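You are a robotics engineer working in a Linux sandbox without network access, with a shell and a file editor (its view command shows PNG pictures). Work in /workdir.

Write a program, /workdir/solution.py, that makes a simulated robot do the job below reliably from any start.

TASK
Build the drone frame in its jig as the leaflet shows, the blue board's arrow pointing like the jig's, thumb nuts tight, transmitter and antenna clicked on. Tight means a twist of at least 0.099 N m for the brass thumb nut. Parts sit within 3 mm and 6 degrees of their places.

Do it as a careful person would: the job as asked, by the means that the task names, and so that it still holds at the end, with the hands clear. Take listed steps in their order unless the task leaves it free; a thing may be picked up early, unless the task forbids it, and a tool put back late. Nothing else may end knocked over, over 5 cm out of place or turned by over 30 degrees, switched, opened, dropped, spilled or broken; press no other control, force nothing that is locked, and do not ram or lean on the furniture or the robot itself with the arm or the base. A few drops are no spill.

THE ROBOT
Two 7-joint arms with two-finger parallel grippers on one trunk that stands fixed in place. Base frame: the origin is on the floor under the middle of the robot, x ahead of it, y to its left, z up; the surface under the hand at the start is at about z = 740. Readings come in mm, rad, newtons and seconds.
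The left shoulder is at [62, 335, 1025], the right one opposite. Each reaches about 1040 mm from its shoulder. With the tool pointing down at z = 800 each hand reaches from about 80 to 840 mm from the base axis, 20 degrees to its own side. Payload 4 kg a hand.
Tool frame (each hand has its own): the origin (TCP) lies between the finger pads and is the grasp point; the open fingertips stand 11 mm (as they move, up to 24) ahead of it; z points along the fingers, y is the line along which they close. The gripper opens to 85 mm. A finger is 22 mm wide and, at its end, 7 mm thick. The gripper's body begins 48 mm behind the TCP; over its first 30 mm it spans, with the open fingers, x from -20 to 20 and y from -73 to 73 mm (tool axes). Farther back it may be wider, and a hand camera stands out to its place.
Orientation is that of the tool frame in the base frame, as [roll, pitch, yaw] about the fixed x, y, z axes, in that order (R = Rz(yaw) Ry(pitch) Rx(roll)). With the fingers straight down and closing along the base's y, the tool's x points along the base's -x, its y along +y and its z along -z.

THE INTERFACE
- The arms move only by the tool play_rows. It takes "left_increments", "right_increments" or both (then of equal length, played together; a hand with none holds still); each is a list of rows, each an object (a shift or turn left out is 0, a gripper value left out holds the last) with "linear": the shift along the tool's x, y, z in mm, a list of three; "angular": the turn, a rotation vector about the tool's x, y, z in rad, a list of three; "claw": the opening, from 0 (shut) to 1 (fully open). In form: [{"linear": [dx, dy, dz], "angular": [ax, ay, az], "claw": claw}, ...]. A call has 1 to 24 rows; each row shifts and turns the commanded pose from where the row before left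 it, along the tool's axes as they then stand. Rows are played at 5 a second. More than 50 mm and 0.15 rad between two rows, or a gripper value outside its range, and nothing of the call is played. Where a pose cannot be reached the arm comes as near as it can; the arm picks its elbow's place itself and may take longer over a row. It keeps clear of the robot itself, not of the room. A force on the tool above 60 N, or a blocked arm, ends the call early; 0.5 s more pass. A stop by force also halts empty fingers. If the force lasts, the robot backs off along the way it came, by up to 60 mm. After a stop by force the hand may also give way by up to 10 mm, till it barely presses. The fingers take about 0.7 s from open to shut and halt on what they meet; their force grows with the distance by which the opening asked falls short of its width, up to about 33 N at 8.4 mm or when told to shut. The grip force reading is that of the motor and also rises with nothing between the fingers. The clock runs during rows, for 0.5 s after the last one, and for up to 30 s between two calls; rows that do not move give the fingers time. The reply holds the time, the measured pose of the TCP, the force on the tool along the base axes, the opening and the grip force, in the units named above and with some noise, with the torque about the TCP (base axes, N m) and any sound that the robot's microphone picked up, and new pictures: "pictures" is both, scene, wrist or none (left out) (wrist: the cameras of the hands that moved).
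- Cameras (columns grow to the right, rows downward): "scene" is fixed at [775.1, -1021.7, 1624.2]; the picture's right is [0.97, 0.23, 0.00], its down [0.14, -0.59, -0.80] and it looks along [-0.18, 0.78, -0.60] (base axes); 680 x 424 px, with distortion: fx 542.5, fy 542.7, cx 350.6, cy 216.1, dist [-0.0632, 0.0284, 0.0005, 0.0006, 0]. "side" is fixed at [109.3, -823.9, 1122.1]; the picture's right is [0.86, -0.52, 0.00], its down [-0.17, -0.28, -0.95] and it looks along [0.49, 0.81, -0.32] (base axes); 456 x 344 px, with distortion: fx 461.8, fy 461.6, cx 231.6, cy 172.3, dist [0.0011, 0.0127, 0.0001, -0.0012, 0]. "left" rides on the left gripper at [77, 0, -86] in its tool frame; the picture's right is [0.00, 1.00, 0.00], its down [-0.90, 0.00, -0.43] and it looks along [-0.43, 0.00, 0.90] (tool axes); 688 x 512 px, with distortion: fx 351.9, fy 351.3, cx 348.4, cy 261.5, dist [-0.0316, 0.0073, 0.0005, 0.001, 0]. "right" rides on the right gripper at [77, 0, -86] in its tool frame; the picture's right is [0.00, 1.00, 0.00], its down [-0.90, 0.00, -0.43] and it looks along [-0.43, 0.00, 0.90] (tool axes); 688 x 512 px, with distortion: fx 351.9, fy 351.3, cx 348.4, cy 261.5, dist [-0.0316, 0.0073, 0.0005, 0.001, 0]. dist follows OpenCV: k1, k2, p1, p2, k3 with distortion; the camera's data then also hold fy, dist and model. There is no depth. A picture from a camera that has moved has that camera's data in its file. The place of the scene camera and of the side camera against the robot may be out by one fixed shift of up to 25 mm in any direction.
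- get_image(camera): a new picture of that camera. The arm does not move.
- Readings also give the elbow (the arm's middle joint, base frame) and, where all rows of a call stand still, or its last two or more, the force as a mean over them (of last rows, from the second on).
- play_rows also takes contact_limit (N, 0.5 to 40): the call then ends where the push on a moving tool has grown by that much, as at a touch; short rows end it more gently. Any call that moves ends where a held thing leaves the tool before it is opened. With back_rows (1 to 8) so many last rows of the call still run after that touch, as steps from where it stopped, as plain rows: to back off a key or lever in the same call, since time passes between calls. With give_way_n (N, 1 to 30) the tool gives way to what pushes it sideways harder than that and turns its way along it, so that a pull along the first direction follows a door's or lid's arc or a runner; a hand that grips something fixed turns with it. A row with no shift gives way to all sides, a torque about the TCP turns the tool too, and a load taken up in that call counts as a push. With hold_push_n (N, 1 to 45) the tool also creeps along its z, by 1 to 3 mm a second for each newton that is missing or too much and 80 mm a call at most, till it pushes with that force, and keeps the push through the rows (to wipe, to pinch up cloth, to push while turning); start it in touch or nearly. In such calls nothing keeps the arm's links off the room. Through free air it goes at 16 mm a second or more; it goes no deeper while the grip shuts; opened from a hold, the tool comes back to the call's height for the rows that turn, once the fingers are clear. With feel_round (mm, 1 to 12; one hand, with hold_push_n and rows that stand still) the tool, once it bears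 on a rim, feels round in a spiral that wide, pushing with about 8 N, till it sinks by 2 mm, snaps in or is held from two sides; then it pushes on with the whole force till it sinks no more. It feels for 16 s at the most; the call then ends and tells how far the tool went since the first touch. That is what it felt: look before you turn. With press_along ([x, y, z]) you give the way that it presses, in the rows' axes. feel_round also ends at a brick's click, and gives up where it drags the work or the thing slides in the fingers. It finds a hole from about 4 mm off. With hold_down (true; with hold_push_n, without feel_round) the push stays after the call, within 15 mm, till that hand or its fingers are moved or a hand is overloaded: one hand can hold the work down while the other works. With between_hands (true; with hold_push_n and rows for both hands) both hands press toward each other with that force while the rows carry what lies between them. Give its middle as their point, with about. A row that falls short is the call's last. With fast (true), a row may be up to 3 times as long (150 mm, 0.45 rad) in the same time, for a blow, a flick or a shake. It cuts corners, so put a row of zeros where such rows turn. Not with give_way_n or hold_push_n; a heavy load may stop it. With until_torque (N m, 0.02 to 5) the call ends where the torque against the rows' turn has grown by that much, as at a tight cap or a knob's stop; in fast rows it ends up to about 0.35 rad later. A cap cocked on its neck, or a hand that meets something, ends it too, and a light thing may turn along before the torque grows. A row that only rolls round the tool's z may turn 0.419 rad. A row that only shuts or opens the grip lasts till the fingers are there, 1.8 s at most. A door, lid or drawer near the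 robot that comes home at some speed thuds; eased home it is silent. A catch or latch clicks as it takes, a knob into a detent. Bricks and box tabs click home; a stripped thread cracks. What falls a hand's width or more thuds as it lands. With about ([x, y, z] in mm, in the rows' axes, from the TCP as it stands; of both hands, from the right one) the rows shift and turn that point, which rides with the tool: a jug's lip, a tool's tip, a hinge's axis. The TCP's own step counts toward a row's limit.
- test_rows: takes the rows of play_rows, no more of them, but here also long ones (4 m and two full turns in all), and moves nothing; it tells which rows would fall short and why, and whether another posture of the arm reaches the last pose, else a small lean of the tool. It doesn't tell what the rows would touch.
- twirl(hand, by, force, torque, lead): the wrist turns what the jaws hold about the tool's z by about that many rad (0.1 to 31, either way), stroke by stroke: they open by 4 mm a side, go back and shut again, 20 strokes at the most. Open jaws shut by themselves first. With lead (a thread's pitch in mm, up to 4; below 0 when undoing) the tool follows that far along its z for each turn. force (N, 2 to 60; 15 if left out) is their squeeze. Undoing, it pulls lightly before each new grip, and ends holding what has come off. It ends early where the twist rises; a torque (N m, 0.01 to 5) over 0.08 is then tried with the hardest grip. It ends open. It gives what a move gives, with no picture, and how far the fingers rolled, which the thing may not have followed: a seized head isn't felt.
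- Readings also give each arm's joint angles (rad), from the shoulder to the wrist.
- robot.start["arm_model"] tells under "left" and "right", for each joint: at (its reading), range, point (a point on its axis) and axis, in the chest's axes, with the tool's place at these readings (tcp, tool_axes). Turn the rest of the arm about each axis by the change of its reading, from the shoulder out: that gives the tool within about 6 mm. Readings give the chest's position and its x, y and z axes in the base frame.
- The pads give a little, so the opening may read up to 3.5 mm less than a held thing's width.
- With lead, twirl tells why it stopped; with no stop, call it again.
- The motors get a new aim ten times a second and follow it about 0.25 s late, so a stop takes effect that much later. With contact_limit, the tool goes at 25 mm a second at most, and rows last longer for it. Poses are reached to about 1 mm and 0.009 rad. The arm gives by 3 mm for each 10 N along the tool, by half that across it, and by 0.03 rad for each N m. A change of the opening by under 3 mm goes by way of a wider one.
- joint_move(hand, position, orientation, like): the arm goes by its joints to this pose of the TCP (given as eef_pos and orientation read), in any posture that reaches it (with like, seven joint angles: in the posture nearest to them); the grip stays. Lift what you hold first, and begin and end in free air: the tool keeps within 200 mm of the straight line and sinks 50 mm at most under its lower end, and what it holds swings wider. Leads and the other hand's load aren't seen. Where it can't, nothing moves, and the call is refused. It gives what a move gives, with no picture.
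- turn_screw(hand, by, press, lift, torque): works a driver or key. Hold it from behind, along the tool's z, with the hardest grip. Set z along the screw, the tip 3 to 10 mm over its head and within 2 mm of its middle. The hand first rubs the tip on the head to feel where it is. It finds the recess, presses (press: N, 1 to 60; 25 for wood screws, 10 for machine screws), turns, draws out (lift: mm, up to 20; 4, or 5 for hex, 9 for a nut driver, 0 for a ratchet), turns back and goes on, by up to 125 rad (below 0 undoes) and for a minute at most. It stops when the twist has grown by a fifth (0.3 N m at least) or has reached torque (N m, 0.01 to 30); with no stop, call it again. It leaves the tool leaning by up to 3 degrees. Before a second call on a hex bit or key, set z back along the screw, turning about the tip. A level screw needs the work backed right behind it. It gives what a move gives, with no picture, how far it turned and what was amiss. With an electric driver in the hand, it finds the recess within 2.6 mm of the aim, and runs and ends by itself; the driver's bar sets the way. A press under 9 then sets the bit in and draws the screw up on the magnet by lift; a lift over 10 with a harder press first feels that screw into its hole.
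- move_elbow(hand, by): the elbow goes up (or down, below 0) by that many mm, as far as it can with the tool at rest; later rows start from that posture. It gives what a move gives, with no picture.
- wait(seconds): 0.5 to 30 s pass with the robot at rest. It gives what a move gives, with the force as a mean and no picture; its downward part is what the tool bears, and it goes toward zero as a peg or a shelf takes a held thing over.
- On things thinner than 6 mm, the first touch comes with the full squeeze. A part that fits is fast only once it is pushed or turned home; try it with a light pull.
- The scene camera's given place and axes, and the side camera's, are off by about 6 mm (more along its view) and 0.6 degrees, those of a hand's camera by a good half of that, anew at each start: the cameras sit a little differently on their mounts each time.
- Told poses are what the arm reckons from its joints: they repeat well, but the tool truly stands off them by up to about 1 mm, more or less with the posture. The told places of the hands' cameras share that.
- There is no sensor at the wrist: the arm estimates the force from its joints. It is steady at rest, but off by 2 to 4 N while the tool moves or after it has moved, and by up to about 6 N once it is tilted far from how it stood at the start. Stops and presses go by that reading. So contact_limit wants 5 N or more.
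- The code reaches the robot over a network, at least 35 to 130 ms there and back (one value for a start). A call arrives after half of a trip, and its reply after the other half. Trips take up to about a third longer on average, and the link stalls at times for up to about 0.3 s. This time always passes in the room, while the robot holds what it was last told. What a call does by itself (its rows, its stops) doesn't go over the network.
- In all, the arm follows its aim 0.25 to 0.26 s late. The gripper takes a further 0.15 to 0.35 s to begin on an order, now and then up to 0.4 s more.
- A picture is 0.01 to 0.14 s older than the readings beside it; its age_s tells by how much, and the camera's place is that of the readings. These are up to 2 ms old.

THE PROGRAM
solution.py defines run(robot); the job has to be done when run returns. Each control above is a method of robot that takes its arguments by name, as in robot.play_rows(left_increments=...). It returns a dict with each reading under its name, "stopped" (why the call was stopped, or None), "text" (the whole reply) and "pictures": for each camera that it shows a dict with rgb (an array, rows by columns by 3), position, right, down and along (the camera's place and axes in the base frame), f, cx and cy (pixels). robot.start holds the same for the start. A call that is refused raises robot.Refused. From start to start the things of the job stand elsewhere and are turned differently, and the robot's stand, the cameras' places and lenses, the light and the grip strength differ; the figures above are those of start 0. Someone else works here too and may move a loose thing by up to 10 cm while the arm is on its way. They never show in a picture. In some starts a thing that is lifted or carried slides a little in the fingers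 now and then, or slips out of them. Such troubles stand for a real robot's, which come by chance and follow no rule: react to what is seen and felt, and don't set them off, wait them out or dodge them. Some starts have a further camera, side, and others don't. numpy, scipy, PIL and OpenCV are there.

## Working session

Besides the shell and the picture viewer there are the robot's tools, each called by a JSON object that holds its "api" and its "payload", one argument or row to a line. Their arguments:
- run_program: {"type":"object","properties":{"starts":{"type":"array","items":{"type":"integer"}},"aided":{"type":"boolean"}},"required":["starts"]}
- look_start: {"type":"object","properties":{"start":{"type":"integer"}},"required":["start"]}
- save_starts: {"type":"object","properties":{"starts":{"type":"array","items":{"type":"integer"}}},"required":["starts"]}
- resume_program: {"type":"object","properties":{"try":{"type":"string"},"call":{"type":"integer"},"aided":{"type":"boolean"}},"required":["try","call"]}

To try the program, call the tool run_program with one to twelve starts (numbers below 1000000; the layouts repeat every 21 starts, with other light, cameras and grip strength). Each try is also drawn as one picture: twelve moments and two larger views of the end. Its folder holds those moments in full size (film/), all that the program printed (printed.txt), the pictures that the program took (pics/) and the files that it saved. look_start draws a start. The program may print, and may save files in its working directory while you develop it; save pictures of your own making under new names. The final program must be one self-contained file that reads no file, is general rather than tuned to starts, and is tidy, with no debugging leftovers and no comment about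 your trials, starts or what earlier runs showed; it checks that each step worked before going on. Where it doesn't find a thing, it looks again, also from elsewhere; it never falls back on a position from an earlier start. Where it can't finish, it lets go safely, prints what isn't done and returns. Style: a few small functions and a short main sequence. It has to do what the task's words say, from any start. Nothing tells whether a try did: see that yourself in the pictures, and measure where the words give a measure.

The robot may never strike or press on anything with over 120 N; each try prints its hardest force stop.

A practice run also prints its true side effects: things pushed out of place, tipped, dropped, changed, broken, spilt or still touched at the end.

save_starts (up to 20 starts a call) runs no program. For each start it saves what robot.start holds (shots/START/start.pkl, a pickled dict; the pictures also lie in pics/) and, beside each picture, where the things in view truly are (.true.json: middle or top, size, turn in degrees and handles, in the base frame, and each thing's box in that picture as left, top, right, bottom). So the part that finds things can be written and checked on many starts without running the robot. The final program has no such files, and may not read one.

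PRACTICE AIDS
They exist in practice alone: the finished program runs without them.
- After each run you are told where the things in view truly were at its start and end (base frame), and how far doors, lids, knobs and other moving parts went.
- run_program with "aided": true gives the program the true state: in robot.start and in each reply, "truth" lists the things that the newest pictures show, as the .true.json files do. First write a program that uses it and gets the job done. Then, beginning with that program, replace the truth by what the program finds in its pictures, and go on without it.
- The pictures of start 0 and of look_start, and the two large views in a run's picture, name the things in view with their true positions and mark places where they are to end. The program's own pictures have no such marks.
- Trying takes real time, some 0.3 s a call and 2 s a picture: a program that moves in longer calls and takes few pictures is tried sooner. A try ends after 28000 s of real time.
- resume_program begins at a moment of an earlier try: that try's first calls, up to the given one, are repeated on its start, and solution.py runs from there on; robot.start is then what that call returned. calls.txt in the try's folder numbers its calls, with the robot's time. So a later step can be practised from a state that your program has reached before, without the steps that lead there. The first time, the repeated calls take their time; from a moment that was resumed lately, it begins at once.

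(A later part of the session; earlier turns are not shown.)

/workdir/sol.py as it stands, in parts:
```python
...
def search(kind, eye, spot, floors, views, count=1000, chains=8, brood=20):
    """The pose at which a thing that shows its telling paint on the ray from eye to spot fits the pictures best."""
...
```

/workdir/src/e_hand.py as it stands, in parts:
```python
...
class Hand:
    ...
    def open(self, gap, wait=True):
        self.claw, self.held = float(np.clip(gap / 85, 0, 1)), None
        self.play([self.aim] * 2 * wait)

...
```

```bash
cd /workdir && cat src/f* src/g*
```

```text
# ---------------------------------------------------------------- the bench

def seat_at(x, y, z, yaw=0.0):
    return pose((x, y, BED + z), Z * yaw)


def arm_seat(corner):
    return seat_at(*corner * STUD, 3, np.arctan2(*(corner * (np.cos(0.8727), np.sin(0.8727)))[::-1]))


# The leaflet's steps: each part and its seat in the jig, whose arrow is its x axis.
STEPS = [("bottom plate", seat_at(0, 0, 0)),
         *(("orange arm", arm_seat(corner)) for corner in CORNERS if corner[0] > 0),
         *(("silver arm", arm_seat(corner)) for corner in CORNERS if corner[0] < 0),
         ("middle plate", seat_at(0, 0, 8)), ("transmitter", seat_at(-66, 0, 10)),
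         ("red board", seat_at(0, 0, 11)), ("blue board", seat_at(0, 0, 17.2)),
         *(("spacer", seat_at(*corner * STUD, 10)) for corner in CORNERS),
         ("camera", seat_at(STUD[0], 0, 10)), ("top plate", seat_at(0, 0, 40)),
         *(("nut", seat_at(*corner * STUD, 42)) for corner in CORNERS), ("antenna", seat_at(-71, 0, 20))]

SURVEY = [(420, 470), (640, 470), (870, 470), (870, 280), (640, 280), (870, 95), (640, 95), (400, 95), (420, 280)]


class Bench:
    """The two hands, and where everything is."""

    def __init__(self, robot):
        self.hands = [Hand(robot, side) for side in ("left", "right")]
        self.jig, self.fixed, self.built, self.loose, self.views = None, [], [], [], []

    @property
    def things(self):
        return self.fixed + self.built + self.loose

    @property
    def frame(self):
        """The pose that the seats go by: the jig's, give or take the bottom plate's play in it."""
        return self.built[0].pose @ inverse(self.built[0].seat) if self.built else self.jig.pose

    def use(self, hand):
        for other in self.hands:
            if other is not hand:
                other.park()
        return hand

    def survey(self, hand):
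        self.use(hand).open(85, wait=False)
        views = [hand.look_at(np.array([x, y * np.sign(hand.shoulder[1]), TABLE]) + RANDOM.uniform(-15, 15, 3), 335)
                 for x, y in SURVEY]
        for view in views:
            view.error.expect(0.5, 0.0015)
        self.views = [view for view in self.views if view.hand is not hand] + views
        return views

    def get_ready(self):
        """Finds the jig, calibrates each hand's camera on it, and finds the leaflet and the parts."""
        for hand in self.hands:
            views = self.survey(hand)
            hand.grey = table_colour(views)
            hand.edge = table_edge(views, np.sign(hand.shoulder[1]))
            self.jig = self.jig or next(iter(detect("jig", 1, views, []) or detect("jig", 1, self.survey(hand), [])), None)
            if not self.jig:
                raise Failed("the jig is not found")
            self.calibrate(hand, views)
        self.home, self.fixed = self.jig.pose, [self.jig, find_leaflet(self.jig, self.views)]
        for hand in self.hands:
            hand.fence = self.fixed[1].pose[0, 3] - 45
        for kind in list(MARKS)[1:]:
            self.take_stock(kind, self.views)
        trace("found", self.things)

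    def calibrate(self, hand, views):
        """The jig, seen from all round, tells how the camera is turned on its mount; the finger pads tell where it sits."""
        point = self.jig.middle + 50 * unit((hand.shoulder - self.jig.middle) * (1, 1, 0))
        views = [view for view in views if view.sees(self.jig.middle[None])[0]]
        for yaw, away in ((-2, 250), (0, 230), (2, 250)):
            views.append(hand.look_at(point, away, hand.azimuth(point) + yaw))
            views[-1].error.expect(0.7, 0.001)
        level = pose((*self.jig.pose[:2, 3], TABLE), Z * np.arctan2(*self.jig.pose[1::-1, 0]))
        self.jig.expect((10, 10, 0.5), (0.002, 0.002, 0.1), level)
        hand.mounting.expect((3, 3, 6), 0.006)
        fit([self.jig], views, (), (20, 20, 14, 14, 10, 8, 5, 3, 2, 2))
        trace("calibrated", self.jig, difference(hand.mounting.pose, pose()), agreement(self.jig, views))
        view, pads = views[-1], Thing("finger pads", views[-1].tool, 1e-4, 1e-6)
        view.fingers, view.error = pads.shape, Guess(pose(), 1e-4, 1e-6)
        hand.mounting.expect(2, 1e-6)
        fit([pads], [view], (), (8, 6, 4, 3, 2, 2))
        trace("pads", difference(hand.mounting.pose, hand.mounting.expected))
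        hand.mounting.expect(1e-4, 1e-6)

    def take_stock(self, kind, views):
        """Adds those missing parts of this kind that the pictures show."""
        missing = sum(step == kind for step, _ in STEPS) - sum(thing.kind == kind for thing in self.things)
        found = detect(kind, missing, views, self.things)
        self.loose += found
        return found

    def find(self, kind):
        for hand in self.hands * 2:
            if all(part.kind != kind for part in self.loose):
                self.take_stock(kind, self.survey(hand))
        for part in self.loose:
            if part.kind == kind:
                return part
        raise Failed(f"no {kind} is found")

    def find_again(self, part):
        """Looks round the spot where a part was, but no longer is."""
        self.loose = [other for other in self.loose if other is not part]
        spot = np.r_[part.middle[:2], TABLE]
        hand = self.use(min(self.hands, key=lambda hand: norm(hand.shoulder - spot)))
        hand.open(85, wait=False)
        views = [hand.look_at(spot + offset, 270) for offset in ((-25, -55, 0), (-25, 55, 0), (45, 0, 0))]
        trace("again", self.take_stock(part.kind, views))

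    def measure(self, view):
        """Locates the jig and what is built in it, as this picture has them."""
        self.jig.expect((3, 3, 1), (0.004, 0.004, 0.01), self.home)
        for body, reaches in (([self.jig], (14, 9, 5, 3, 2)), ([p for p in self.built if "arm" not in p.kind], (5, 3, 2, 2))):
            for part in self.built:
                part.expect((0.7, 0.7, 0.1), (0.001, 0.001, 0.01), self.jig.pose @ part.seat)
            if body:
                fit(body, [view], self.things, reaches)
        trace("measured", self.jig, difference(self.frame, self.jig.pose))

    def clutter(self, points):
        """How many of the lower points no picture shows with bare table, or flat wood, behind them."""
        views = sorted(self.views, key=lambda view: norm(view.camera[:3, 3] - points[0]))[:6]
        points = points[points[:, 2] < TABLE + 95]
        flat = [view.paint_at(points, "grey") + view.paint_at(points, "wood") * (points[:, 2] > TABLE + 12) for view in views]
        return (np.max(flat, 0) < 0.55).sum()


# ---------------------------------------------------------------- choosing grips

LENGTHWISE, CROSSWISE, ANY_WAY = (0, np.pi), (np.pi / 2, -np.pi / 2), tuple(np.arange(16) * np.pi / 8)
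ARM_HOLDS = [(12, 0, LENGTHWISE, 12.6, 0.8, 5, 0), (43, 0, LENGTHWISE, 12.6, 0.8, 5, 1), (88.1, 0, ANY_WAY, 29.8, 1.5, 20, 2)]

# Where a part can be held: x, y, the hand's yaws, width, height of the fingertips and of the part there, drawback.
HOLDS = {"bottom plate": [(x, 0, [yaw], 46, 14, 49, 0.5 + x * np.cos(yaw) / 84) for x in (-42, 42) for yaw in LENGTHWISE],
         "middle plate": [*((x, 0, LENGTHWISE, 34.4, 6, 21, 0) for x in (-PIN, PIN)),
                          *((0, y, CROSSWISE, 34.4, 6, 21, 0) for y in (-PIN, PIN)), (0, 0, ANY_WAY[2::4], 47, 7, 21, 0.5)],
         "top plate": [(x, 0, LENGTHWISE, 56.2, -4, 2, abs(x) / 30) for x in range(-42, 43, 7)],
         "orange arm": ARM_HOLDS, "silver arm": ARM_HOLDS,
         "transmitter": [(0, 0, LENGTHWISE, 28.2, 2, 10, 0), (0, 0, CROSSWISE, 26.2, 2, 10, 0.5)],
         "red board": [(0, 0, LENGTHWISE + CROSSWISE, 41.2, 0.8, 6.5, 0)],
         "blue board": [(0, 0, LENGTHWISE, 39, 0.8, 7.7, 0), (0, 0, CROSSWISE, 39, 0.8, 6, 1)],
         "spacer": [(0, 0, ANY_WAY, 10.9, 15, 30, 0)], "nut": [(0, 0, ANY_WAY, 16, 3, 10.5, 0)],
         "camera": [(0, 0, LENGTHWISE, 58.8, 5, 18, 0), (21.5, 0, LENGTHWISE, 32.8, 5, 18, 1),
                    *((0, y, CROSSWISE, 16.8, 3, 18, 2) for y in (-28.5, 28.5))],
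         "antenna": [(0, 0, ANY_WAY, 16, 41, 56, 0)]}
PITCHES = (0, 0.2, -0.2, 0.4, -0.4, 0.6, -0.6, 0.8, -0.8, 1.0, -1.0)
DETOUR = 3.0

Grip = namedtuple("Grip", "number pose width low drawback")
Plan = namedtuple("Plan", "cost hand grip seat")


@cache
def pad_pose(width, height, pitch):
    """The pitched tool pose that has the pads' lowest corner at z = 0 and, up to that height, their middle at x = 0."""
    pitched = turn(Y * pitch) @ DOWN
    pad = apply(pitched, [(a, 0, fingertip(width) - b) for a in range(-11, 12) for b in range(30)])
    bottom = pad[:, 2].min()
    return pose((-pad[pad[:, 2] < bottom + height, 0].mean(), 0, -bottom)) @ pitched


def grips(part):
    """Tool poses in the part's frame. A toppled part is taken at the same spots, from the side that now is up."""
    found, toppled, floor = [], tilt(part.pose) > 0.6, part.skin[:, 2].min()
    for x, y, yaws, width, low, high, drawback in HOLDS[part.kind]:
        for yaw in np.add(yaws, np.arctan2(*part.pose[2, 1::-1]) * (toppled and yaws is ANY_WAY)):
            spot, height, over = pose((x, y, low), Z * yaw), high - low, low
            if toppled:
                spot = spot @ pose(Z * height / 2, Y * np.arctan2(*(part.pose @ spot)[2, ::2]))
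                level = (part.pose @ spot)[2, 3] - floor
                depth = np.clip(level - 0.8, 2, 7)
                spot, height, over = spot @ pose(-Z * depth), round(1.5 * depth), level - depth
            for pitch in PITCHES:
                found.append(Grip(len(found), spot @ pad_pose(width, height, pitch), width, over, drawback + abs(pitch)))
    return found


def upset(grip):
    """How far from upright a part that is held so must stay when it is laid down."""
    lean, most = np.pi - tilt(grip), 1.08 if grip[2, 0] > 0 else 0.86
    return 0 if lean < most else np.clip(1.3, lean - most + 0.06, lean)


def crowding(tool, gap, things):
    """How far the hand cuts into the room it should keep; it keeps the more, the farther from its fingertips."""
    hand, tip = gripper(round(gap)), fingertip(gap)
    things = [thing for thing in things if norm(thing.middle - tool[:3, 3]) < thing.shape.radius + 130]
    own = apply(tool, hand.skin[::7])
    others = apply(inverse(tool), np.vstack([thing.skin[::2] for thing in things if thing.shape.radius < 100] + [Z]))
    room = np.r_[np.minimum(clearance(own, things), own[:, 2] - TABLE), distance(hand.solids, others)]
    return max(np.max(np.clip((tip - np.r_[hand.skin[::7, 2], others[:, 2]] - 12) / 12, 0, 10) - room), 0)


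def hindrance(bench, tool, grip, views):
    """The cost of what the hand would meet there: known things, other things, and wood right under the fingertips."""
    cut = crowding(tool, grip.width + 11, bench.things)
    clutter = bench.clutter(apply(tool, gripper(round(grip.width + 11)).skin[::3]))
    soles = apply(tool, [(x, side * (grip.width / 2 + y), fingertip(grip.width) - 3)
                         for x, y, side in product(range(-13, 14, 2), (5, 11), (-1, 1))])
    wood = np.mean([view.paint_at(soles, "wood") > 0.5 for view in views]) if views and grip.low < 0 else 0
    return cut * (cut + 1) + np.sqrt(clutter) / 5 + 12 * wood


def best_plan(bench, part, seat=None, last=None, views=()):
    """The handiest way to take a part: straight to its seat if there is one, else to lay it down somewhere."""
    choices, seats = grips(part), [] if seat is None else ways_round(part.kind, seat)
    numbers, poses, _, _, drawbacks = map(np.array, zip(*choices))
    leans = np.arccos(np.clip(-poses[:, 2, 2], -1, 1))
    awry = 5 * leans + 99 * (leans > (0.01 if part.kind in ("nut", "antenna", "transmitter") else 0.41))
    detour = DETOUR + np.minimum(leans, 1) ** 2 + 4 * np.array([upset(grip) for grip in poses])
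    plans = []
    for hand in bench.hands:
        taking = drawbacks + hand.strain(part.pose @ poses) + 0.3 * (norm(difference(hand.rest, hand.tool)) < 30)
        taking += 2 * np.isin(numbers, part.tried) - (numbers == last.grip.number if last and hand is last.hand else 0)
        for goal in [*seats, None]:
            costs = taking + (detour if goal is None else awry + hand.strain(bench.frame @ goal @ poses))
            plans += [Plan(cost, hand, grip, goal) for cost, grip in zip(costs, choices) if cost < 90]
    best, at_pick = Plan(90, None, None, None), {}
    for plan in sorted(plans, key=lambda plan: plan.cost):
        grip = plan.grip
        if plan.cost >= best.cost:
            break
        if grip.number not in at_pick:
            at_pick[grip.number] = hindrance(bench, part.pose @ grip.pose, grip, views)
        cost = plan.cost + at_pick[grip.number]
        if cost < best.cost and plan.seat is not None:
            cost += 2 * crowding(bench.frame @ plan.seat @ grip.pose, grip.width + 8, bench.things) ** 2
        best = min(best, plan._replace(cost=cost - 0.1), key=lambda plan: plan.cost)
    trace("plan", part, best.cost, best.hand and best.hand.side, best.grip and best.grip.pose, best.seat is not None, len(at_pick))
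    if not best.hand:
        raise Failed(f"the {part.kind} cannot be gripped")
    return best


def vantage(hand, part, near):
    """A high tool pose that shows the part from as different a side as can be from the pose near it."""
    def merit(tool):
        camera = tool @ hand.mount
        local = apply(inverse(camera), part.skin)
        seen = (np.abs(local[:, :2]) < local[:, 2:] * (0.85, 0.6)).all(1).mean()
        parallax = norm(unit(camera[:3, 3] - part.middle) - unit((near @ hand.mount)[:3, 3] - part.middle))
        return 2 * seen + parallax - 9 * (norm(hand.wrist(tool)) > REACH or tool[0, 3] > max(hand.fence, near[0, 3]))

    sideways = (-70, -35, 0, 35, 70) if near[0, 3] < hand.fence else (0,)
    return max((pose((x, y, CRUISE - near[2, 3])) @ near for x, y in product(range(-105, 71, 35), sideways)), key=merit)


def free_place(bench, hand):
    """A pose for the held part on bare table, in easy reach of both hands: upright, or else with its top toward them."""
    part, grip, fingers = hand.held, inverse(hand.hold), gripper(round(hand.gap + 9)).skin
    others = [thing for thing in bench.things if thing is not part]
    stance = turn(unit(swing(grip[:3, 2], -Z)) * upset(grip)) @ pose(-part.shape.middle)
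    height = TABLE - apply(stance, np.vstack([part.shape.skin, apply(grip, fingers)]))[:, 2].min()
    places = np.array([pose((x, y, height), Z * yaw) @ stance
                       for x, y, yaw in product(range(320, 720, 25), range(-350, 351, 25), ANY_WAY)])
    costs = norm(places[:, :2, 3] - (450, 0)) / 150 + hand.strain(places @ grip) + 1.5 * places[:, 0, 2]
    for room, place in product((30, 14), places[np.argsort(costs)][:(costs < 90).sum()]):
        ground = apply(place, part.shape.skin[::3]) * (1, 1, 0) + Z * (TABLE + 1)
        if clearance(ground, others).min() > room and crowding(place @ grip, hand.gap + 12, others) < 4 \
                and not bench.clutter(np.vstack([ground + (*corner * room / 2, 0) for corner in CORNERS] + [ground])) \
                and bench.clutter(apply(place @ grip, fingers[::3])) < 40 - room:
            return place
    return hand.source


def lying_on(bench, part):
    """A loose part that lies on this one, if there is one."""
    back = inverse(part.pose)
    for other in part.near(bench.loose, 0):
        underside = other.skin[other.shape.skin[:, 2] == 0] - Z
        if hidden(part.shape.solids[:1], apply(back, underside), apply(back, part.middle - 1e4 * Z)).mean() > 0.03:
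            return other
    return None


def in_the_way(bench):
    """A loose part that stands where the frame is to be built, if there is one."""
    frame = [Thing(kind, bench.jig.pose @ seat) for kind, seat in STEPS[len(bench.built):5]]
    return next((part for part in bench.loose if part.shape.radius < 40 and clearance(part.skin, frame).min() < 25), None)
```

```bash
cd /workdir && cat src/h* ; cat off.py; cat lg at rs ed.py
```

```text
# ---------------------------------------------------------------- handling

# How far above its seat a part first meets what guides it.
ENTRY = {"bottom plate": 6.5, "orange arm": 46.6, "silver arm": 46.6, "middle plate": 41.6, "transmitter": 6.1,
         "red board": 19.2, "blue board": 12.7, "spacer": 39.6, "camera": 30, "top plate": 9.6, "nut": 7.6, "antenna": 5.5}
CLICKING = ("transmitter", "antenna")
THREAD, LEAD, TIGHT = 3.8, 0.7, 0.099


def levelled(part):
    centre = pose(part.shape.middle)
    return nudged(part.pose @ centre, np.r_[0, 0, 0, swing(part.pose[:3, 2], Z)]) @ inverse(centre)


def locate(bench, part, views):
    """Refines a loose part's pose in close pictures; in doubt, it stands level."""
    guesses, results = [(part.pose, 2 / part.shape.radius, 0), (levelled(part), 1e-3, 0.03)], []
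    if part.kind == "nut":
        guesses += [(place @ part.shape.flip, lean, bonus - 0.02) for place, lean, bonus in guesses]
    for place, lean, bonus in guesses:
        part.expect((3, 3, 1.5 * len(views)), (lean, lean, 0.08), place)
        results.append((refit(part, views, bench.things) + bonus, part.pose))
    part.pose = max(results, key=lambda result: result[0])[1]
    part.pose = oriented(part, views, part.near(bench.things)).pose
    if part.kind == "spacer" and part.pose[:3, 2] @ (Z - X / 2) < 0:
        part.pose = part.pose @ part.shape.flip
    score = likeness(part, views[-1:], bench.things)
    trace("located", part, score, [result[0] for result in results])
    if score < 0.25:
        raise Failed(f"the {part.kind} is not where it was")


def pick(bench, part, seat=None):
    """Looks at the part from above and from close by, and takes it. Tells the plan that it went by."""
    plan, views = best_plan(bench, part, seat), []
    for _ in range(6):
        hand, near = bench.use(plan.hand), part.pose @ plan.grip.pose @ pose(-35 * Z)
        views = [view for view in views if view.hand is hand]
        hand.open(plan.grip.width + 11 if views else 85, wait=False)
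        hand.travel(near if views else vantage(hand, part, near))
        if len(views) > 1 and norm(difference(near, views[-1].tool) * (1, 1, 1, 30, 30, 30)) < 25:
            part.tried.append(plan.grip.number)
            grasp(hand, part, plan.grip)
            return plan
        views.append(hand.look())
        locate(bench, part, views)
        plan = best_plan(bench, part, seat, plan, views)
    raise Failed(f"no grip on the {part.kind} is found")


def grasp(hand, part, grip):
    """Thin parts are taken as deep as what they lie on allows; a mere edge is pinched gently, as it would spring out."""
    hand.move(raised(part.pose @ grip.pose, 7), within=0.6)
    advance = fingertip(grip.width) - fingertip(hand.gap)
    deeper = 2.0 * (grip.low < 1)
    short = hand.lower(7 + deeper) - deeper
    if short > 2.5 - min(grip.low, 0):
        raise Failed(f"the fingers do not get round the {part.kind}")
    touched = hand.reply["stopped"]
    if touched:
        hand.move(raised(hand.aim, advance))
    hand.open(grip.width - 3 if touched and grip.low < 0 else 0)
    if abs(hand.gap - grip.width + 1) > 3:
        raise Failed(f"the fingers missed the {part.kind}")
    slip = (inverse(part.pose @ grip.pose) @ hand.tool)[:3, 3] * (1, 0, 1)
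    hand.held, hand.hold, hand.source = part, inverse(grip.pose @ pose(slip)), part.pose
    trace("grasped", slip)
    hand.move(raised(hand.aim, 30))


def measure_held(hand, view):
    """Refines where the part sits in the fingers; if that is far from where it was, it has slid."""
    part, results = hand.held, []
    for shift, pitch, bonus in (((0.5, 0.3, 0.6), 0.005, 0.04), ((2, 0.3, 4), 0.1, 0)):
        part.expect(shift, (0.01, pitch, 0.015), view.tool @ hand.hold, view.tool[:3, :3])
        results.append((refit(part, [view]) + bonus, part.pose))
    score, part.pose = max(results, key=lambda result: result[0])
    trace("held", difference(inverse(view.tool) @ part.pose, hand.hold), [result[0] for result in results])
    hand.hold = inverse(view.tool) @ part.pose
    return score


def lay_down(bench, hand):
    part, place = hand.held, free_place(bench, hand)
    hand.travel(raised(place, 18) @ inverse(hand.hold))
    measure_held(hand, hand.look())
    hand.move(raised(place, 8) @ inverse(hand.hold))
    hand.lower(12)
    let_go(hand)
    part.pose, part.tried = place, []


def let_go(hand):
    hand.open(hand.gap + 9)
    hand.move(raised(hand.aim, 45))


def line_up(bench, hand, seat):
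    """Brings the held part just over its guides, going by pictures that show both."""
    part = hand.held
    hand.travel(raised(bench.frame @ seat, ENTRY[part.kind] + 10) @ inverse(hand.hold))
    for count in range(4):
        view = hand.look()
        bench.measure(view)
        if measure_held(hand, view) < 0.2:
            raise Failed(f"the {part.kind} sits awry in the fingers")
        goal = raised(bench.frame @ seat, ENTRY[part.kind] + 2.5)
        off = norm(difference(goal, part.pose)[:3])
        trace("off", difference(goal, part.pose))
        hand.move(goal @ inverse(hand.hold), within=0.25 if count else None)
        if count and off < 2.5:
            return


def push_home(bench, hand, seat):
    """Lowers the held part along its guides, and rubs it round where it sticks. A nut goes down to its thread."""
    part, goal = hand.held, raised(bench.frame @ seat, THREAD * (hand.held.kind == "nut"))
    hand.heard = ""
    for push in (9, 14, 20, None):
        hand.lower(max(part.pose[2, 3] - goal[2, 3], 0) + 2, 8)
        trace("short", part.kind, part.pose[2, 3] - goal[2, 3], difference(goal, part.pose))
        if "snap" in hand.heard if part.kind in CLICKING else part.pose[2, 3] - goal[2, 3] < 1.2:
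            return True
        if push:
            hand.feel_in(push, 3)
            hand.move(raised(goal, part.pose[2, 3] - goal[2, 3] + 0.5) @ inverse(hand.hold))
    return False


def tighten(hand, seat):
    """Starts the held nut, and runs it down its thread until the twist is well over what counts as tight."""
    hand.held = None
    hand.call("twirl", by=2, lead=LEAD)
    hand.move(upright(apply(seat, Z * (THREAD + 3 + fingertip(16))), attitude(hand.aim)[3]), within=0.4)
    for _ in range(6):
        hand.call("twirl", by=31, lead=LEAD, torque=1.5 * TIGHT)
        why = hand.reply["text"].partition("stopped:")[2]
        trace("twirled", why)
        if hand.gap < 18:
            break
        if "rose to the torque" in why or any(float(twist) > 1.1 * TIGHT for twist in re.findall(r"about (\S+) N m", why)):
            return
    raise Failed("a nut does not get tight")


def seated(bench, hand, part, seat):
    """Tells whether a new picture shows the part in its seat, and the right way round."""
    view = hand.look()
    bench.measure(view)
    part.expect((0.7, 0.7, 1), 0.015, bench.frame @ seat)
    score = refit(part, [view], bench.things)
    part.pose = oriented(part, [view], part.near(bench.things)).pose
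    offs = [difference(part.pose, bench.frame @ way) for way in ways_round(part.kind, seat)]
    trace("seated", part.kind, offs[0], score)
    return score > 0.25 and any(norm(off[:3]) < 2.4 and norm(off[3:]) < 0.065 for off in offs)


def insert(bench, hand, seat):
    part = hand.held
    for _ in range(2):
        line_up(bench, hand, seat)
        if push_home(bench, hand, seat):
            break
    else:
        raise Failed(f"the {part.kind} does not go on")
    if part.kind == "nut":
        tighten(hand, bench.frame @ seat)
    let_go(hand)
    if not seated(bench, hand, part, seat) and part.kind not in ("nut", *CLICKING):
        raise Failed(f"the {part.kind} does not sit right")
    bench.loose.remove(part)
    part.seat = seat
    bench.built.append(part)


def free_hands(bench):
    """After a trouble: gets the hands empty and clear."""
    for hand in bench.hands:
        if hand.held:
            hand.lower(min(hand.held.skin[:, 2].min() - TABLE - 90, 0), 15)
            lay_down(bench, hand)
        hand.retreat()


def build_in(bench, kind, seat):
    """One step of the leaflet, with whatever must be moved, righted or taken afresh on the way."""
    part = trouble = None
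    for _ in range(14):
        try:
            if trouble:
                free_hands(bench)
                bench.find_again(part)
            trouble, wanted = None, bench.find(kind)
            part = in_the_way(bench) or lying_on(bench, wanted) or wanted
            plan = pick(bench, part, seat if part is wanted else None)
            if plan.seat is not None:
                return insert(bench, plan.hand, plan.seat)
            lay_down(bench, plan.hand)
        except Failed as failure:
            trouble = failure
            trace("TROUBLE", trouble)
    raise trouble or Failed(f"the {kind} is not in its place")


def run(robot):
    bench = Bench(robot)
    try:
        bench.get_ready()
        for kind, seat in STEPS:
            trace("step", bench, kind)
            build_in(bench, kind, seat)
        print("The frame is built.")
    except (Failed, robot.Refused) as trouble:
        print(f"Not finished: {trouble}. Still to fit:", ", ".join(kind for kind, _ in STEPS[len(bench.built):]))
    with suppress(Failed, robot.Refused):
        free_hands(bench)
        bench.use(None)
# offline helpers
import sol, pickle, glob, types, time
from sol import *
from rect import pack
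sol.trace=lambda *a: None
fmt=sol._fmt
def views(run, which=None, hands=None):
    hands={} if hands is None else hands; out=[]
    fs=sorted(glob.glob(f'/workdir/runs/{run}/v[0-9]*.pkl')) if which is None else [f'/workdir/runs/{run}/v{i:03d}.pkl' for i in which]
    for f in fs:
        d=pickle.load(open(f,'rb')); p=d['picture']; p['rgb']=cv2.imdecode(p['rgb'],1)
        h=hands.setdefault(d['side'],Hand.__new__(Hand))
        if not hasattr(h,'side'):
            h.side=d['side']; h.edge=690; h.mount=d['mount']; h.mounting=Guess(d['mounting'],1e-4,1e-6); h.shoulder=np.array([61,335 if h.side=='left' else -335,1025.]); h.grey=d.get('grey')
        h.gap=d['gap']; h.tool=d.get('tool',camera_pose(p)@inverse(h.mount)); out.append(View(h,p))
    return out
def bgr(v,gamma=0.8): return (255*(v.rgb/255)**gamma).astype(np.uint8)[...,::-1].copy()
def overlay(v,things,others=(),centre=None,half=None,size=400):
    if half is None: A=np.array([[size/688,0,0],[0,size/688,0]]); wh=(size,size*512//688)
    else:
        c=v.pixels(things[0].middle if centre is None else centre); s=size/2/half; A=np.array([[s,0,size/2-s*c[0]],[0,s,size/2-s*c[1]]]); wh=(size,size)
    im=cv2.warpAffine(bgr(v),A,wh,flags=cv2.INTER_CUBIC)
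    for t in things:
        pts=v.edges(t,t.near([*things,*others]),2)[0]
        for p in v.pixels(pts): cv2.circle(im,tuple(np.int32((p@A[:,:2].T+A[:,2])*16)),9,(0,255,0),-1,cv2.LINE_AA,4)
    return im
def grid(ims,n,out='/workdir/view/a.png'): pack([ims[i:i+n] for i in range(0,len(ims),n)],out)
def surveyed(s,run='009'):
    vs=views(f'{run}_start{s}'); k,m=pickle.load(open(f'/workdir/view/det{s}.pkl','rb'))
    for h,p in zip((vs[0].hand,vs[6].hand),m): h.grey=table_colour([v for v in vs if v.hand is h]); h.mounting.expect(1e-4,1e-6,p)
    for v in vs: v.error.expect(.4,.001)
    return vs,[Thing(*a) for a in k]
def surveyed2(s):
    vs=views(f'010_start{s}'); k,m=pickle.load(open(f'/workdir/view/cal{s}.pkl','rb'))
    for h,p in zip((vs[0].hand,vs[9].hand),m): h.grey=table_colour([v for v in vs[:18] if v.hand is h]); h.mounting.expect(1e-4,1e-6,p)
    for v in vs: v.error.expect(.6,.002)
    return vs,[Thing(*a) for a in k]
import re
def parse(line):
    m=re.search(r'<([a-z ]+) \[(\S+) (\S+) (\S+) y(\S+) t(\S+),(\S+)\]>',line); k=m.group(1); x,y,z,yaw,a,b=map(float,m.groups()[1:])
    return Thing(k,pose((x,y,z),np.radians([a,b,0]))@turn(Z*np.radians(yaw)))
def events(run,pat):
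    n=0
    for l in open(f'/workdir/runs/{run}/log.txt'):
        if '# picture' in l: n=int(l.split()[-1])
        if re.search(pat,l): yield n,l
#!/usr/bin/env python
# lg RUN [t0 [t1]] ; env V=0 events only, 1 + notable plays, 2 all
import sys,os,re
a=float(sys.argv[2]) if len(sys.argv)>2 else 0; b=float(sys.argv[3]) if len(sys.argv)>3 else 1e9
V=int(os.environ.get('V',1)); W=int(os.environ.get('W',190)); G=os.environ.get('G')
import glob
for l in open(glob.glob(f'/workdir/runs/*{sys.argv[1]}')[-1]+'/log.txt' if '_' in sys.argv[1] else sorted(glob.glob(f'/workdir/runs/*_start{sys.argv[1]}'))[-1]+'/log.txt'):
    w=l.split()
    try: t=float(w[0])
    except: continue
    if not a<=t<=b or w[1] in('candidate','found'): continue
    if G and not re.search(G,l): continue
    if w[1]=='.' and not G:
        notable='{' in l or 'stopped' in l
        if V<1 or (V<2 and not notable): continue
    if V<2 and not G and w[1] in('measured','plan'): continue
    if not os.environ.get('Q'): l=re.sub(r" q\[[^]]*\]","",l)
    if V<2: l=re.sub(r" e\([^)]*\)","",l)
    l=re.sub(r"stopped in row (\d+) \((left|right) hand\): the force on the tool changed.*tool got",r"TOUCH\1",l)
    l=l.replace("'contact_limit'","cl").replace("'hold_push_n'","hp").replace("'feel_round'","fr").replace('tool went since the first touch','went')
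    print(re.sub(' +',' ',l.strip())[:W])
#!/usr/bin/env python
# at RUN:TIME[:k] ... : the (k-th) last picture up to that time, cropped about the jig/part (H=half width px)
from off import *
import sys,os
ims=[]
for a in sys.argv[1:]:
    run,t,*k=a.split(':')
    if '_' not in run: run=sorted(glob.glob(f'/workdir/runs/*_start{run}'))[-1].split('/')[-1]
    n=0; part=None; fresh=False
    for l in open(f'/workdir/runs/{run}/log.txt'):
        w=l.split()
        try: tt=float(w[0])
        except: continue
        if tt>float(t)+.05: break
        if '# picture' in l: n=int(w[-1]); fresh=False
        if w[1] in('again','located','DROP') and '<' in l: part=parse(l); fresh=w[1]!='DROP'
    v=views(run,[n-int(k[0] if k else 0)])[0]; H=float(os.environ.get('H',0))
    c=part.middle if part else None
    ims.append(overlay(v,[part] if fresh and not os.environ.get('NO') else [],centre=c,half=H*350/norm(v.camera[:3,3]-c) if H else None,size=int(os.environ.get('S',400))))
grid(ims,int(os.environ.get('N',3)))
#!/usr/bin/env python
# rs RUN STEP [LAST [file]]: build a resume program, print the call number
import sys,pickle,os
run,step=sys.argv[1],int(sys.argv[2]); last=int(sys.argv[3]) if len(sys.argv)>3 else 99
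open('/tmp/p_args.py','w').write(f'\nRUN, STEP, LAST = {run!r}, {step}, {last}\n')
os.system('python build.py /tmp/p_args.py '+(sys.argv[4] if len(sys.argv)>4 else 'p_resume.py'))
t=pickle.load(open(f'runs/{run}/state{step:02d}.pkl','rb'))['time']
print([l.strip() for l in open(f'runs/{run}/calls.txt') if abs(float(l.split()[1])-t)<0.35],t)

def sub(f,a,b):
    f='/workdir/'+f; s=open(f).read(); assert s.count(a)==1,(f,s.count(a),a); open(f,'w').write(s.replace(a,b))
def redef(f,name,text):
    """replace the def/class `name` (top level or method, by the indentation of text) with text"""
    import ast
    f='/workdir/'+f; s=open(f).read(); L=s.split('\n')
    nodes=[n for n in ast.walk(ast.parse(s)) if isinstance(n,(ast.FunctionDef,ast.ClassDef)) and n.name==name]
    assert len(nodes)==1,(name,len(nodes)); n=nodes[0]; a=min([n.lineno]+[d.lineno for d in n.decorator_list])-1
    if text.strip(): L[a:n.end_lineno]=text.strip('\n').split('\n')
    else: L[a-(2 if n.col_offset==0 else 1):n.end_lineno]=[]
    open(f,'w').write('\n'.join(L))
```

```bash
cd /workdir && cat > /tmp/slips.py <<'E'
import glob,re
for f in sorted(glob.glob('runs/01[3-9]_*/log.txt')):
    t0=None; n=0; out=[]; pend=None; kind=None
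    for l in open(f):
        w=l.split()
        try: t=float(w[0])
        except: continue
        if w[1]=='grasped': t0=t; n+=1
        if w[1]=='.': last=l
        if 'TROUBLE' in l and 'slipped' in l:
            m=re.search(r'\[(\S+) (\S+) (\S+) y',last)
            pend=f"   {t:7.1f} +{t-t0:5.1f} {' '.join(w[3:-5])} at {m.groups()}"
        if w[1]=='again' and pend: out.append(pend+' -> '+' '.join(w[2:])[-48:]); pend=None
    print(f[5:-8],'carries',n,'end',t); print('\n'.join(out))
E
python /tmp/slips.py
```

```text
013_start118 carries 1 end 410.7

014_start118 carries 7 end 710.5

015_start118 carries 0 end 483.9

016_start129 carries 24 end 1759.4

016_start130 carries 21 end 1465.8

016_start137 carries 25 end 1722.0

016_start139 carries 26 end 2045.2

017_start105 carries 5 end 2229.2

017_start106 carries 5 end 1395.1

017_start107 carries 0 end 472.5

017_start110 carries 16 end 2332.7
     475.8 +  0.9 silver arm at ('601.00', '106.20', '855.90') -> r arm [643.60 89.38 777.05 y157.2 t-2.0,-16.4]>]
     579.2 +  1.0 top plate at ('717.60', '332.00', '805.00') -> []
017_start111 carries 13 end 2284.1

017_start112 carries 7 end 1937.3

017_start113 carries 0 end 61.6

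017_start114 carries 25 end 4110.1
```

```bash
cd /workdir && V=2 ./lg 016_start130 215 262 | cut -c1-150
```

```text
215.4 . l 6 {cl: 6} [433.80 -251.50 764.00 y-153.1 l-0.1,-0.0] e(-0.18 -0.35 1.58 -0.08 -0.03 0.09) g24.1 F[2.1, -0.5, 5.1]
216.7 . l 2 [433.90 -251.50 764.30 y-153.1 l-0.1,-0.0] e(-0.08 -0.35 1.88 -0.08 -0.03 0.09) g12.3 F[0.8, -0.3, 4.9]
216.7 grasped [0.24, -0.0, 0.76]
217.6 . l 1 [433.60 -251.00 791.10 y-153.1 l-0.1,-0.0] e(-0.38 0.15 -1.32 -0.08 -0.03 0.09) g12.3 F[1.2, -1.2, 1.1]
223.1 . l 24 [542.80 -118.80 870.60 y15.8 l0.1,-0.1] e(0.18 -0.64 0.60 -0.02 -0.15 -0.01) g12.3 F[0.1, -1.1, 0.5]
224.6 . l 4 [557.90 -99.50 847.80 y39.9 l0.1,-0.2] e(-0.27 -0.33 -0.01 -0.01 -0.21 -0.08) g12.3 F[1.4, 0.3, 1.2]
225.4 . l 1 [558.10 -99.60 848.30 y39.9 l0.1,-0.2] e(0.12 -0.20 0.50 -0.00 -0.13 -0.05) g12.3 F[1.0, 0.0, 1.3]
225.4 # picture 37
225.4 measured <jig [587.65 -49.82 739.40 y-89.9 t-0.1,0.1]> (0.51 -0.40 -0.05 0.01 -0.04 -0.02)
225.4 held (-0.16 -0.02 0.09 0.01 -0.07 0.17) [0.46, 0.42]
225.4 off (0.18 -0.05 -8.03 -0.16 0.18 0.40)
226.4 . l 1 [558.50 -98.90 839.90 y40.2 l-0.1,0.1] e(0.10 0.74 -0.42 -0.01 0.05 -0.06) g12.3 F[0.4, 0.0, 2.1]
227.2 . l 1 [559.10 -99.60 840.80 y40.2 l-0.0,-0.0] e(0.70 0.04 0.48 0.07 -0.04 -0.06) g12.3 F[-1.1, -0.1, 0.8]
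227.9 . l 1 [558.80 -99.80 841.20 y40.2 l-0.0,-0.0] e(0.40 -0.16 0.88 0.07 -0.04 -0.06) g12.3 F[0.6, -1.4, 0.1]
228.7 . l 1 [558.80 -99.70 839.40 y40.2 l-0.0,-0.0] e(0.40 -0.06 -0.92 0.07 -0.04 -0.06) g12.3 F[0.7, -0.7, 1.9]
229.4 . l 1 [558.20 -100.60 840.50 y40.2 l-0.0,-0.0] e(-0.20 -0.96 0.18 0.07 -0.04 -0.06) g12.3 F[0.0, -1.2, 1.5]
230.2 . l 1 [558.10 -99.00 840.50 y40.2 l-0.0,-0.0] e(-0.30 0.64 0.18 0.07 -0.04 -0.06) g12.3 F[1.0, -0.8, 1.3]
230.9 . l 1 [558.70 -100.00 840.60 y40.2 l-0.0,-0.0] e(0.30 -0.36 0.28 0.07 -0.04 -0.06) g12.3 F[1.2, -1.4, 0.1]
231.7 . l 1 [557.90 -98.80 840.00 y40.2 l-0.0,-0.0] e(-0.50 0.84 -0.32 0.07 -0.04 -0.06) g12.3 F[1.9, -1.5, 0.5]
232.4 . l 1 [558.10 -99.00 840.10 y40.2 l-0.0,-0.0] e(-0.03 0.18 -0.05 0.05 -0.03 -0.05) g12.3 F[1.4, -1.3, 0.1]
232.4 # picture 38
232.4 measured <jig [587.70 -49.66 739.29 y-89.9 t-0.2,0.1]> (0.53 -0.41 -0.05 0.01 -0.03 0.01)
232.4 held (-0.05 0.00 0.07 0.06 -0.01 -0.02) [0.47, 0.43]
232.4 off (0.40 -0.44 0.19 -0.03 -0.06 0.08)
233.6 . l 1 [559.00 -99.70 839.80 y40.2 l-0.0,-0.0] e(0.51 -0.26 -0.49 0.12 0.01 -0.06) g12.3 F[0.4, -0.7, 0.8]
234.3 . l 1 [558.80 -99.60 840.60 y40.2 l-0.0,-0.0] e(0.31 -0.16 0.31 0.12 0.01 -0.06) g12.3 F[0.6, -0.9, -0.6]
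235.1 . l 1 [558.80 -99.60 840.50 y40.2 l-0.0,-0.0] e(0.31 -0.16 0.21 0.12 0.01 -0.06) g12.3 F[0.6, -1.2, 0.1]
235.8 . l 1 [557.40 -100.00 840.20 y40.2 l-0.0,-0.0] e(-1.09 -0.56 -0.09 0.12 0.01 -0.06) g12.3 F[0.5, -1.0, 2.0]
236.6 . l 1 [558.20 -99.00 839.70 y40.2 l-0.0,-0.0] e(-0.29 0.44 -0.59 0.12 0.01 -0.06) g12.3 F[0.7, -1.3, 0.6]
237.3 . l 1 [558.20 -99.00 839.70 y40.2 l-0.0,-0.0] e(-0.29 0.44 -0.59 0.12 0.01 -0.06) g12.3 F[0.7, -1.6, 0.4]
238.1 . l 1 [559.00 -99.90 840.80 y40.2 l-0.0,-0.0] e(0.51 -0.46 0.51 0.12 0.01 -0.06) g12.3 F[-0.8, -1.1, 0.0]
238.8 . l 1 [558.00 -98.80 840.40 y40.2 l-0.0,-0.0] e(-0.49 0.64 0.11 0.12 0.01 -0.06) g12.3 F[1.0, -1.6, 1.0]
244.2 . l 24 {cl: 8} [559.00 -99.80 790.80 y40.2 l-0.1,0.1] e(0.78 -0.71 1.17 0.02 0.10 -0.04) g12.3 F[0.8, -1.5, 3.5]
244.2 short orange arm -0.38 (-0.48 0.35 0.40 -0.05 -0.10 0.06)
245.5 . l 2 [559.00 -100.00 790.50 y40.2 l-0.1,0.0] e(0.78 -0.91 0.87 -0.02 0.06 -0.04) g21.6 F[0.0, -0.4, 2.7]
246.5 . l 2 [558.10 -99.10 834.70 y40.2 l-0.1,0.0] e(-0.12 -0.01 0.07 -0.02 0.06 -0.04) g21.6 F[0.2, -1.6, 0.8]
247.2 . l 1 [558.00 -99.30 834.40 y40.2 l-0.1,0.1] e(-0.15 -0.21 -0.27 0.03 0.08 -0.04) g21.6 F[1.2, -1.6, 0.6]
247.2 # picture 39
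247.2 measured <jig [587.54 -49.76 739.28 y-89.9 t-0.1,0.1]> (0.22 0.00 -0.08 0.01 -0.04 -0.11)
247.2 seated orange arm (0.56 0.03 -0.15 0.15 0.30 0.51) 0.66
247.2 STEP 3 silver arm cpu 61
247.2 plan <silver arm [668.25 -247.96 739.62 y-94.6 t-0.1,0.1]> 0.72 right [12.00 0.00 25.40 y0.0 l-0.0,-0.0] True 1
252.4 . l 17 [499.00 501.30 937.90 y0.0 l-0.4,0.3] e(-1.00 -0.75 -2.10 -0.44 0.29 0.00) g21.6 F[1.4, -0.6, 0.0]
255.8 . r 14 [562.30 -259.90 868.80 y-94.7 l-0.1,0.3] e(-0.10 -0.10 -1.20 0.03 0.17 -0.15) g85.1 F[-0.4, 0.9, 0.8]
256.5 . r 1 [562.20 -260.00 869.10 y-94.6 l-0.1,0.2] e(-0.13 -0.13 -0.06 0.01 0.05 0.03) g85.1 F[-1.1, 2.1, 0.0]
256.5 # picture 40
256.5 located <silver arm [668.56 -248.30 739.14 y-94.6 t-0.0,-0.0]> 0.60 [0.59, 0.62]
256.5 plan <silver arm [668.56 -248.30 739.14 y-94.6 t-0.0,-0.0]> -0.65 right [12.00 0.00 25.40 y0.0 l-0.0,-0.0] True 1
258.8 . r 2 [562.30 -260.00 869.20 y-94.6 l-0.1,0.2] e(-0.03 -0.13 0.04 0.01 0.05 0.03) g23.5 F[-1.5, 1.8, 0.5]
260.3 . r 5 [668.10 -260.00 799.70 y-94.6 l0.0,0.3] e(0.52 0.26 0.17 0.03 0.32 0.04) g23.5 F[1.2, -0.5, -1.3]
261.1 . r 1 [667.70 -259.90 799.80 y-94.6 l-0.1,0.2] e(-0.24 0.18 0.15 -0.11 0.09 0.02) g23.5 F[1.0, 0.3, -1.0]
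261.1 # picture 41
261.1 located <silver arm [668.26 -248.37 739.59 y-94.6 t0.0,-0.0]> 0.68 [0.65, 0.68]
261.1 plan <silver arm [668.26 -248.37 739.59 y-94.6 t0.0,-0.0]> -0.59 right [12.00 0.00 25.40 y0.0 l-0.0,-0.0] True 1
```

```bash
cd /workdir && for r in 013_start118 014_start118 015_start118 016_start129 016_start137 016_start139; do echo == $r; G="TROUBLE|left the tool|again" W=170 ./lg $r | cut -c1-170 | head -16; done; grep -c "left the tool" runs/017*/log.txt
```

```text
== 013_start118
410.7 TROUBLE the transmitter cannot be gripped
== 014_start118
553.1 . l 2 {hp: 10, fr: 3} [658.00 7.90 809.80 y-22.6 l0.3,-1.2] g9.9 F[0.5, -0.3, 3.1] stopped in row 2 (left hand): it sank and bears again, or is held from two sides;
571.6 again [<spacer [745.15 -251.99 739.41 y94.8 t4.7,-1.1]>]
571.6 TROUBLE the spacer is not where it was
623.4 again [<spacer [442.23 -241.56 739.69 y-168.6 t-0.1,0.2]>]
623.4 TROUBLE the spacer is not where it was
710.5 TROUBLE the camera cannot be gripped
== 015_start118
== 016_start129
142.2 TROUBLE the fingers do not get round the spacer
157.6 again [<spacer [665.38 13.39 748.65 y-71.2 t-1.4,-0.6]>]
193.7 TROUBLE the fingers missed the spacer
205.0 again [<spacer [665.39 13.53 748.63 y-122.0 t-1.0,-0.9]>]
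657.2 . r 2 {hp: 10, fr: 3} [605.90 55.90 812.70 y44.4 l8.1,-9.5] g10.8 F[0.8, -0.6, -0.8] stopped in row 2 (right hand): it sank and bears again, or is held from two sid
684.8 . l 19 [531.40 -29.00 870.30 y-39.4 l0.1,-0.2] g0.0 F[1.8, 2.0, 0.4] stopped in row 13 (left hand): the held thing left the tool; the commanded pose is now the meas
684.8 TROUBLE the left arm does not get there
699.8 again [<spacer [484.88 -132.91 739.07 y-39.3 t-0.8,0.7]>]
741.0 . r 2 {hp: 10, fr: 3} [607.10 139.80 813.80 y44.9 l8.6,-8.9] g10.4 F[-1.6, -1.4, 1.0] stopped in row 2 (right hand): it sank and bears again, or is held from two si
915.8 . l 12 [529.40 34.50 870.20 y-32.2 l0.3,0.3] g0.0 F[3.2, 2.1, -0.3] stopped in row 9 (left hand): the held thing left the tool; the commanded pose is now the measur
915.8 TROUBLE the left arm does not get there
926.0 again [<nut [422.07 0.54 739.97 y-81.3 t-1.7,-0.9]>]
966.2 . r 2 {hp: 10, fr: 3} [608.30 58.50 835.80 y45.1 l-0.0,-0.6] g14.8 F[0.1, -1.4, -1.9] stopped in row 2 (right hand): it sank and bears again, or is held from two si
1391.5 . r 2 {hp: 10, fr: 3} [566.10 141.50 837.30 y45.8 l-0.4,0.5] g14.8 F[-2.8, -1.3, -0.9] stopped in row 2 (right hand): it sank and bears again, or is held from two 
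1576.7 TROUBLE the antenna is not where it was
1588.8 again [<antenna [854.05 -237.15 739.71 y-29.3 t0.2,-0.6]>]
== 016_start137
384.4 . r 10 [638.70 32.60 859.50 y90.2 l-0.2,0.4] g0.0 F[0.0, 1.2, -2.1] stopped in row 10 (right hand): the held thing left the tool; the commanded pose is now the meas
384.4 TROUBLE the right arm does not get there
400.8 again [<middle plate [580.12 24.75 770.44 y-79.2 t0.0,0.7]>]
635.7 . l 2 {hp: 10, fr: 3} [658.30 9.50 810.90 y-22.5 l-0.4,-0.1] g10.6 F[-1.3, -1.1, 1.3] stopped in row 2 (left hand): it sank and bears again, or is held from two sid
761.1 . r 2 {hp: 10, fr: 3} [615.60 6.30 810.10 y22.4 l0.4,-1.0] g10.6 F[-2.2, 1.6, 1.9] stopped in row 2 (right hand): it sank and bears again, or is held from two sides
815.1 . l 2 {hp: 10, fr: 3} [637.00 6.10 799.30 y89.8 l12.6,-0.1] g58.7 F[-0.3, 2.7, 2.3] stopped in row 2 (left hand): it sank and bears again, or is held from two sides
1005.7 . r 11 {cl: 6} [443.50 -1.40 780.80 y44.8 l8.1,-8.2] g0.0 F[-1.5, 2.7, -0.2] stopped in row 3 (right hand): the held thing left the tool; the commanded pose is now
1557.5 TROUBLE the antenna is not where it was
1566.7 again []
== 016_start139
336.4 . r 16 [601.90 -217.30 844.50 y67.9 l0.1,-0.5] g0.0 F[-0.4, -0.6, 4.0] stopped in row 4 (right hand): the held thing left the tool; the commanded pose is now the me
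336.4 TROUBLE the right arm does not get there
348.7 again [<silver arm [599.01 -235.61 739.96 y72.7 t0.2,-0.1]>]
366.4 . r 16 [602.50 -150.80 871.20 y87.6 l0.3,0.0] g0.0 F[-1.0, 1.9, 0.6] stopped in row 7 (right hand): the held thing left the tool; the commanded pose is now the meas
366.4 TROUBLE the right arm does not get there
378.8 again [<silver arm [582.47 -274.04 746.87 y70.6 t-3.9,1.0]>]
429.7 . r 2 {hp: 10, fr: 3} [607.00 100.60 790.70 y142.0 l-0.9,0.1] g12.5 F[-1.6, 0.0, 1.9] stopped in row 2 (right hand): it sank and bears again, or is held from two si
748.5 . r 2 {hp: 10, fr: 3} [617.20 92.20 812.30 y44.8 l0.7,-0.2] g10.9 F[-1.7, 0.8, 3.8] stopped in row 2 (right hand): it sank and bears again, or is held from two side
866.9 . l 2 {hp: 10, fr: 3} [638.30 8.30 800.60 y89.0 l-0.3,-0.8] g58.9 F[-1.6, 0.7, 3.3] stopped in row 2 (left hand): it sank and bears again, or is held from two sides
876.6 . l 2 {hp: 16, fr: 3} [637.50 8.40 800.10 y88.2 l-0.6,-1.6] g58.9 F[1.1, -1.2, 1.5] stopped in row 2 (left hand): it sank and bears again, or is held from two sides
900.7 . l 15 [713.80 256.20 870.50 y-89.2 l-0.2,-0.1] g1.3 F[-0.5, -1.1, 0.4] stopped in row 6 (left hand): the held thing left the tool; the commanded pose is now the me
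900.7 TROUBLE the left arm does not get there
911.6 again [<top plate [712.97 261.39 752.41 y81.4 t0.3,0.3]>]
929.2 TROUBLE the fingers missed the top plate
941.6 again [<top plate [723.20 260.55 751.99 y83.0 t12.4,0.6]>]
960.8 TROUBLE the fingers missed the top plate
runs/017_start105/log.txt:0
runs/017_start106/log.txt:0
runs/017_start107/log.txt:0
runs/017_start110/log.txt:1
runs/017_start111/log.txt:0
runs/017_start112/log.txt:0
runs/017_start113/log.txt:0
runs/017_start114/log.txt:0
```

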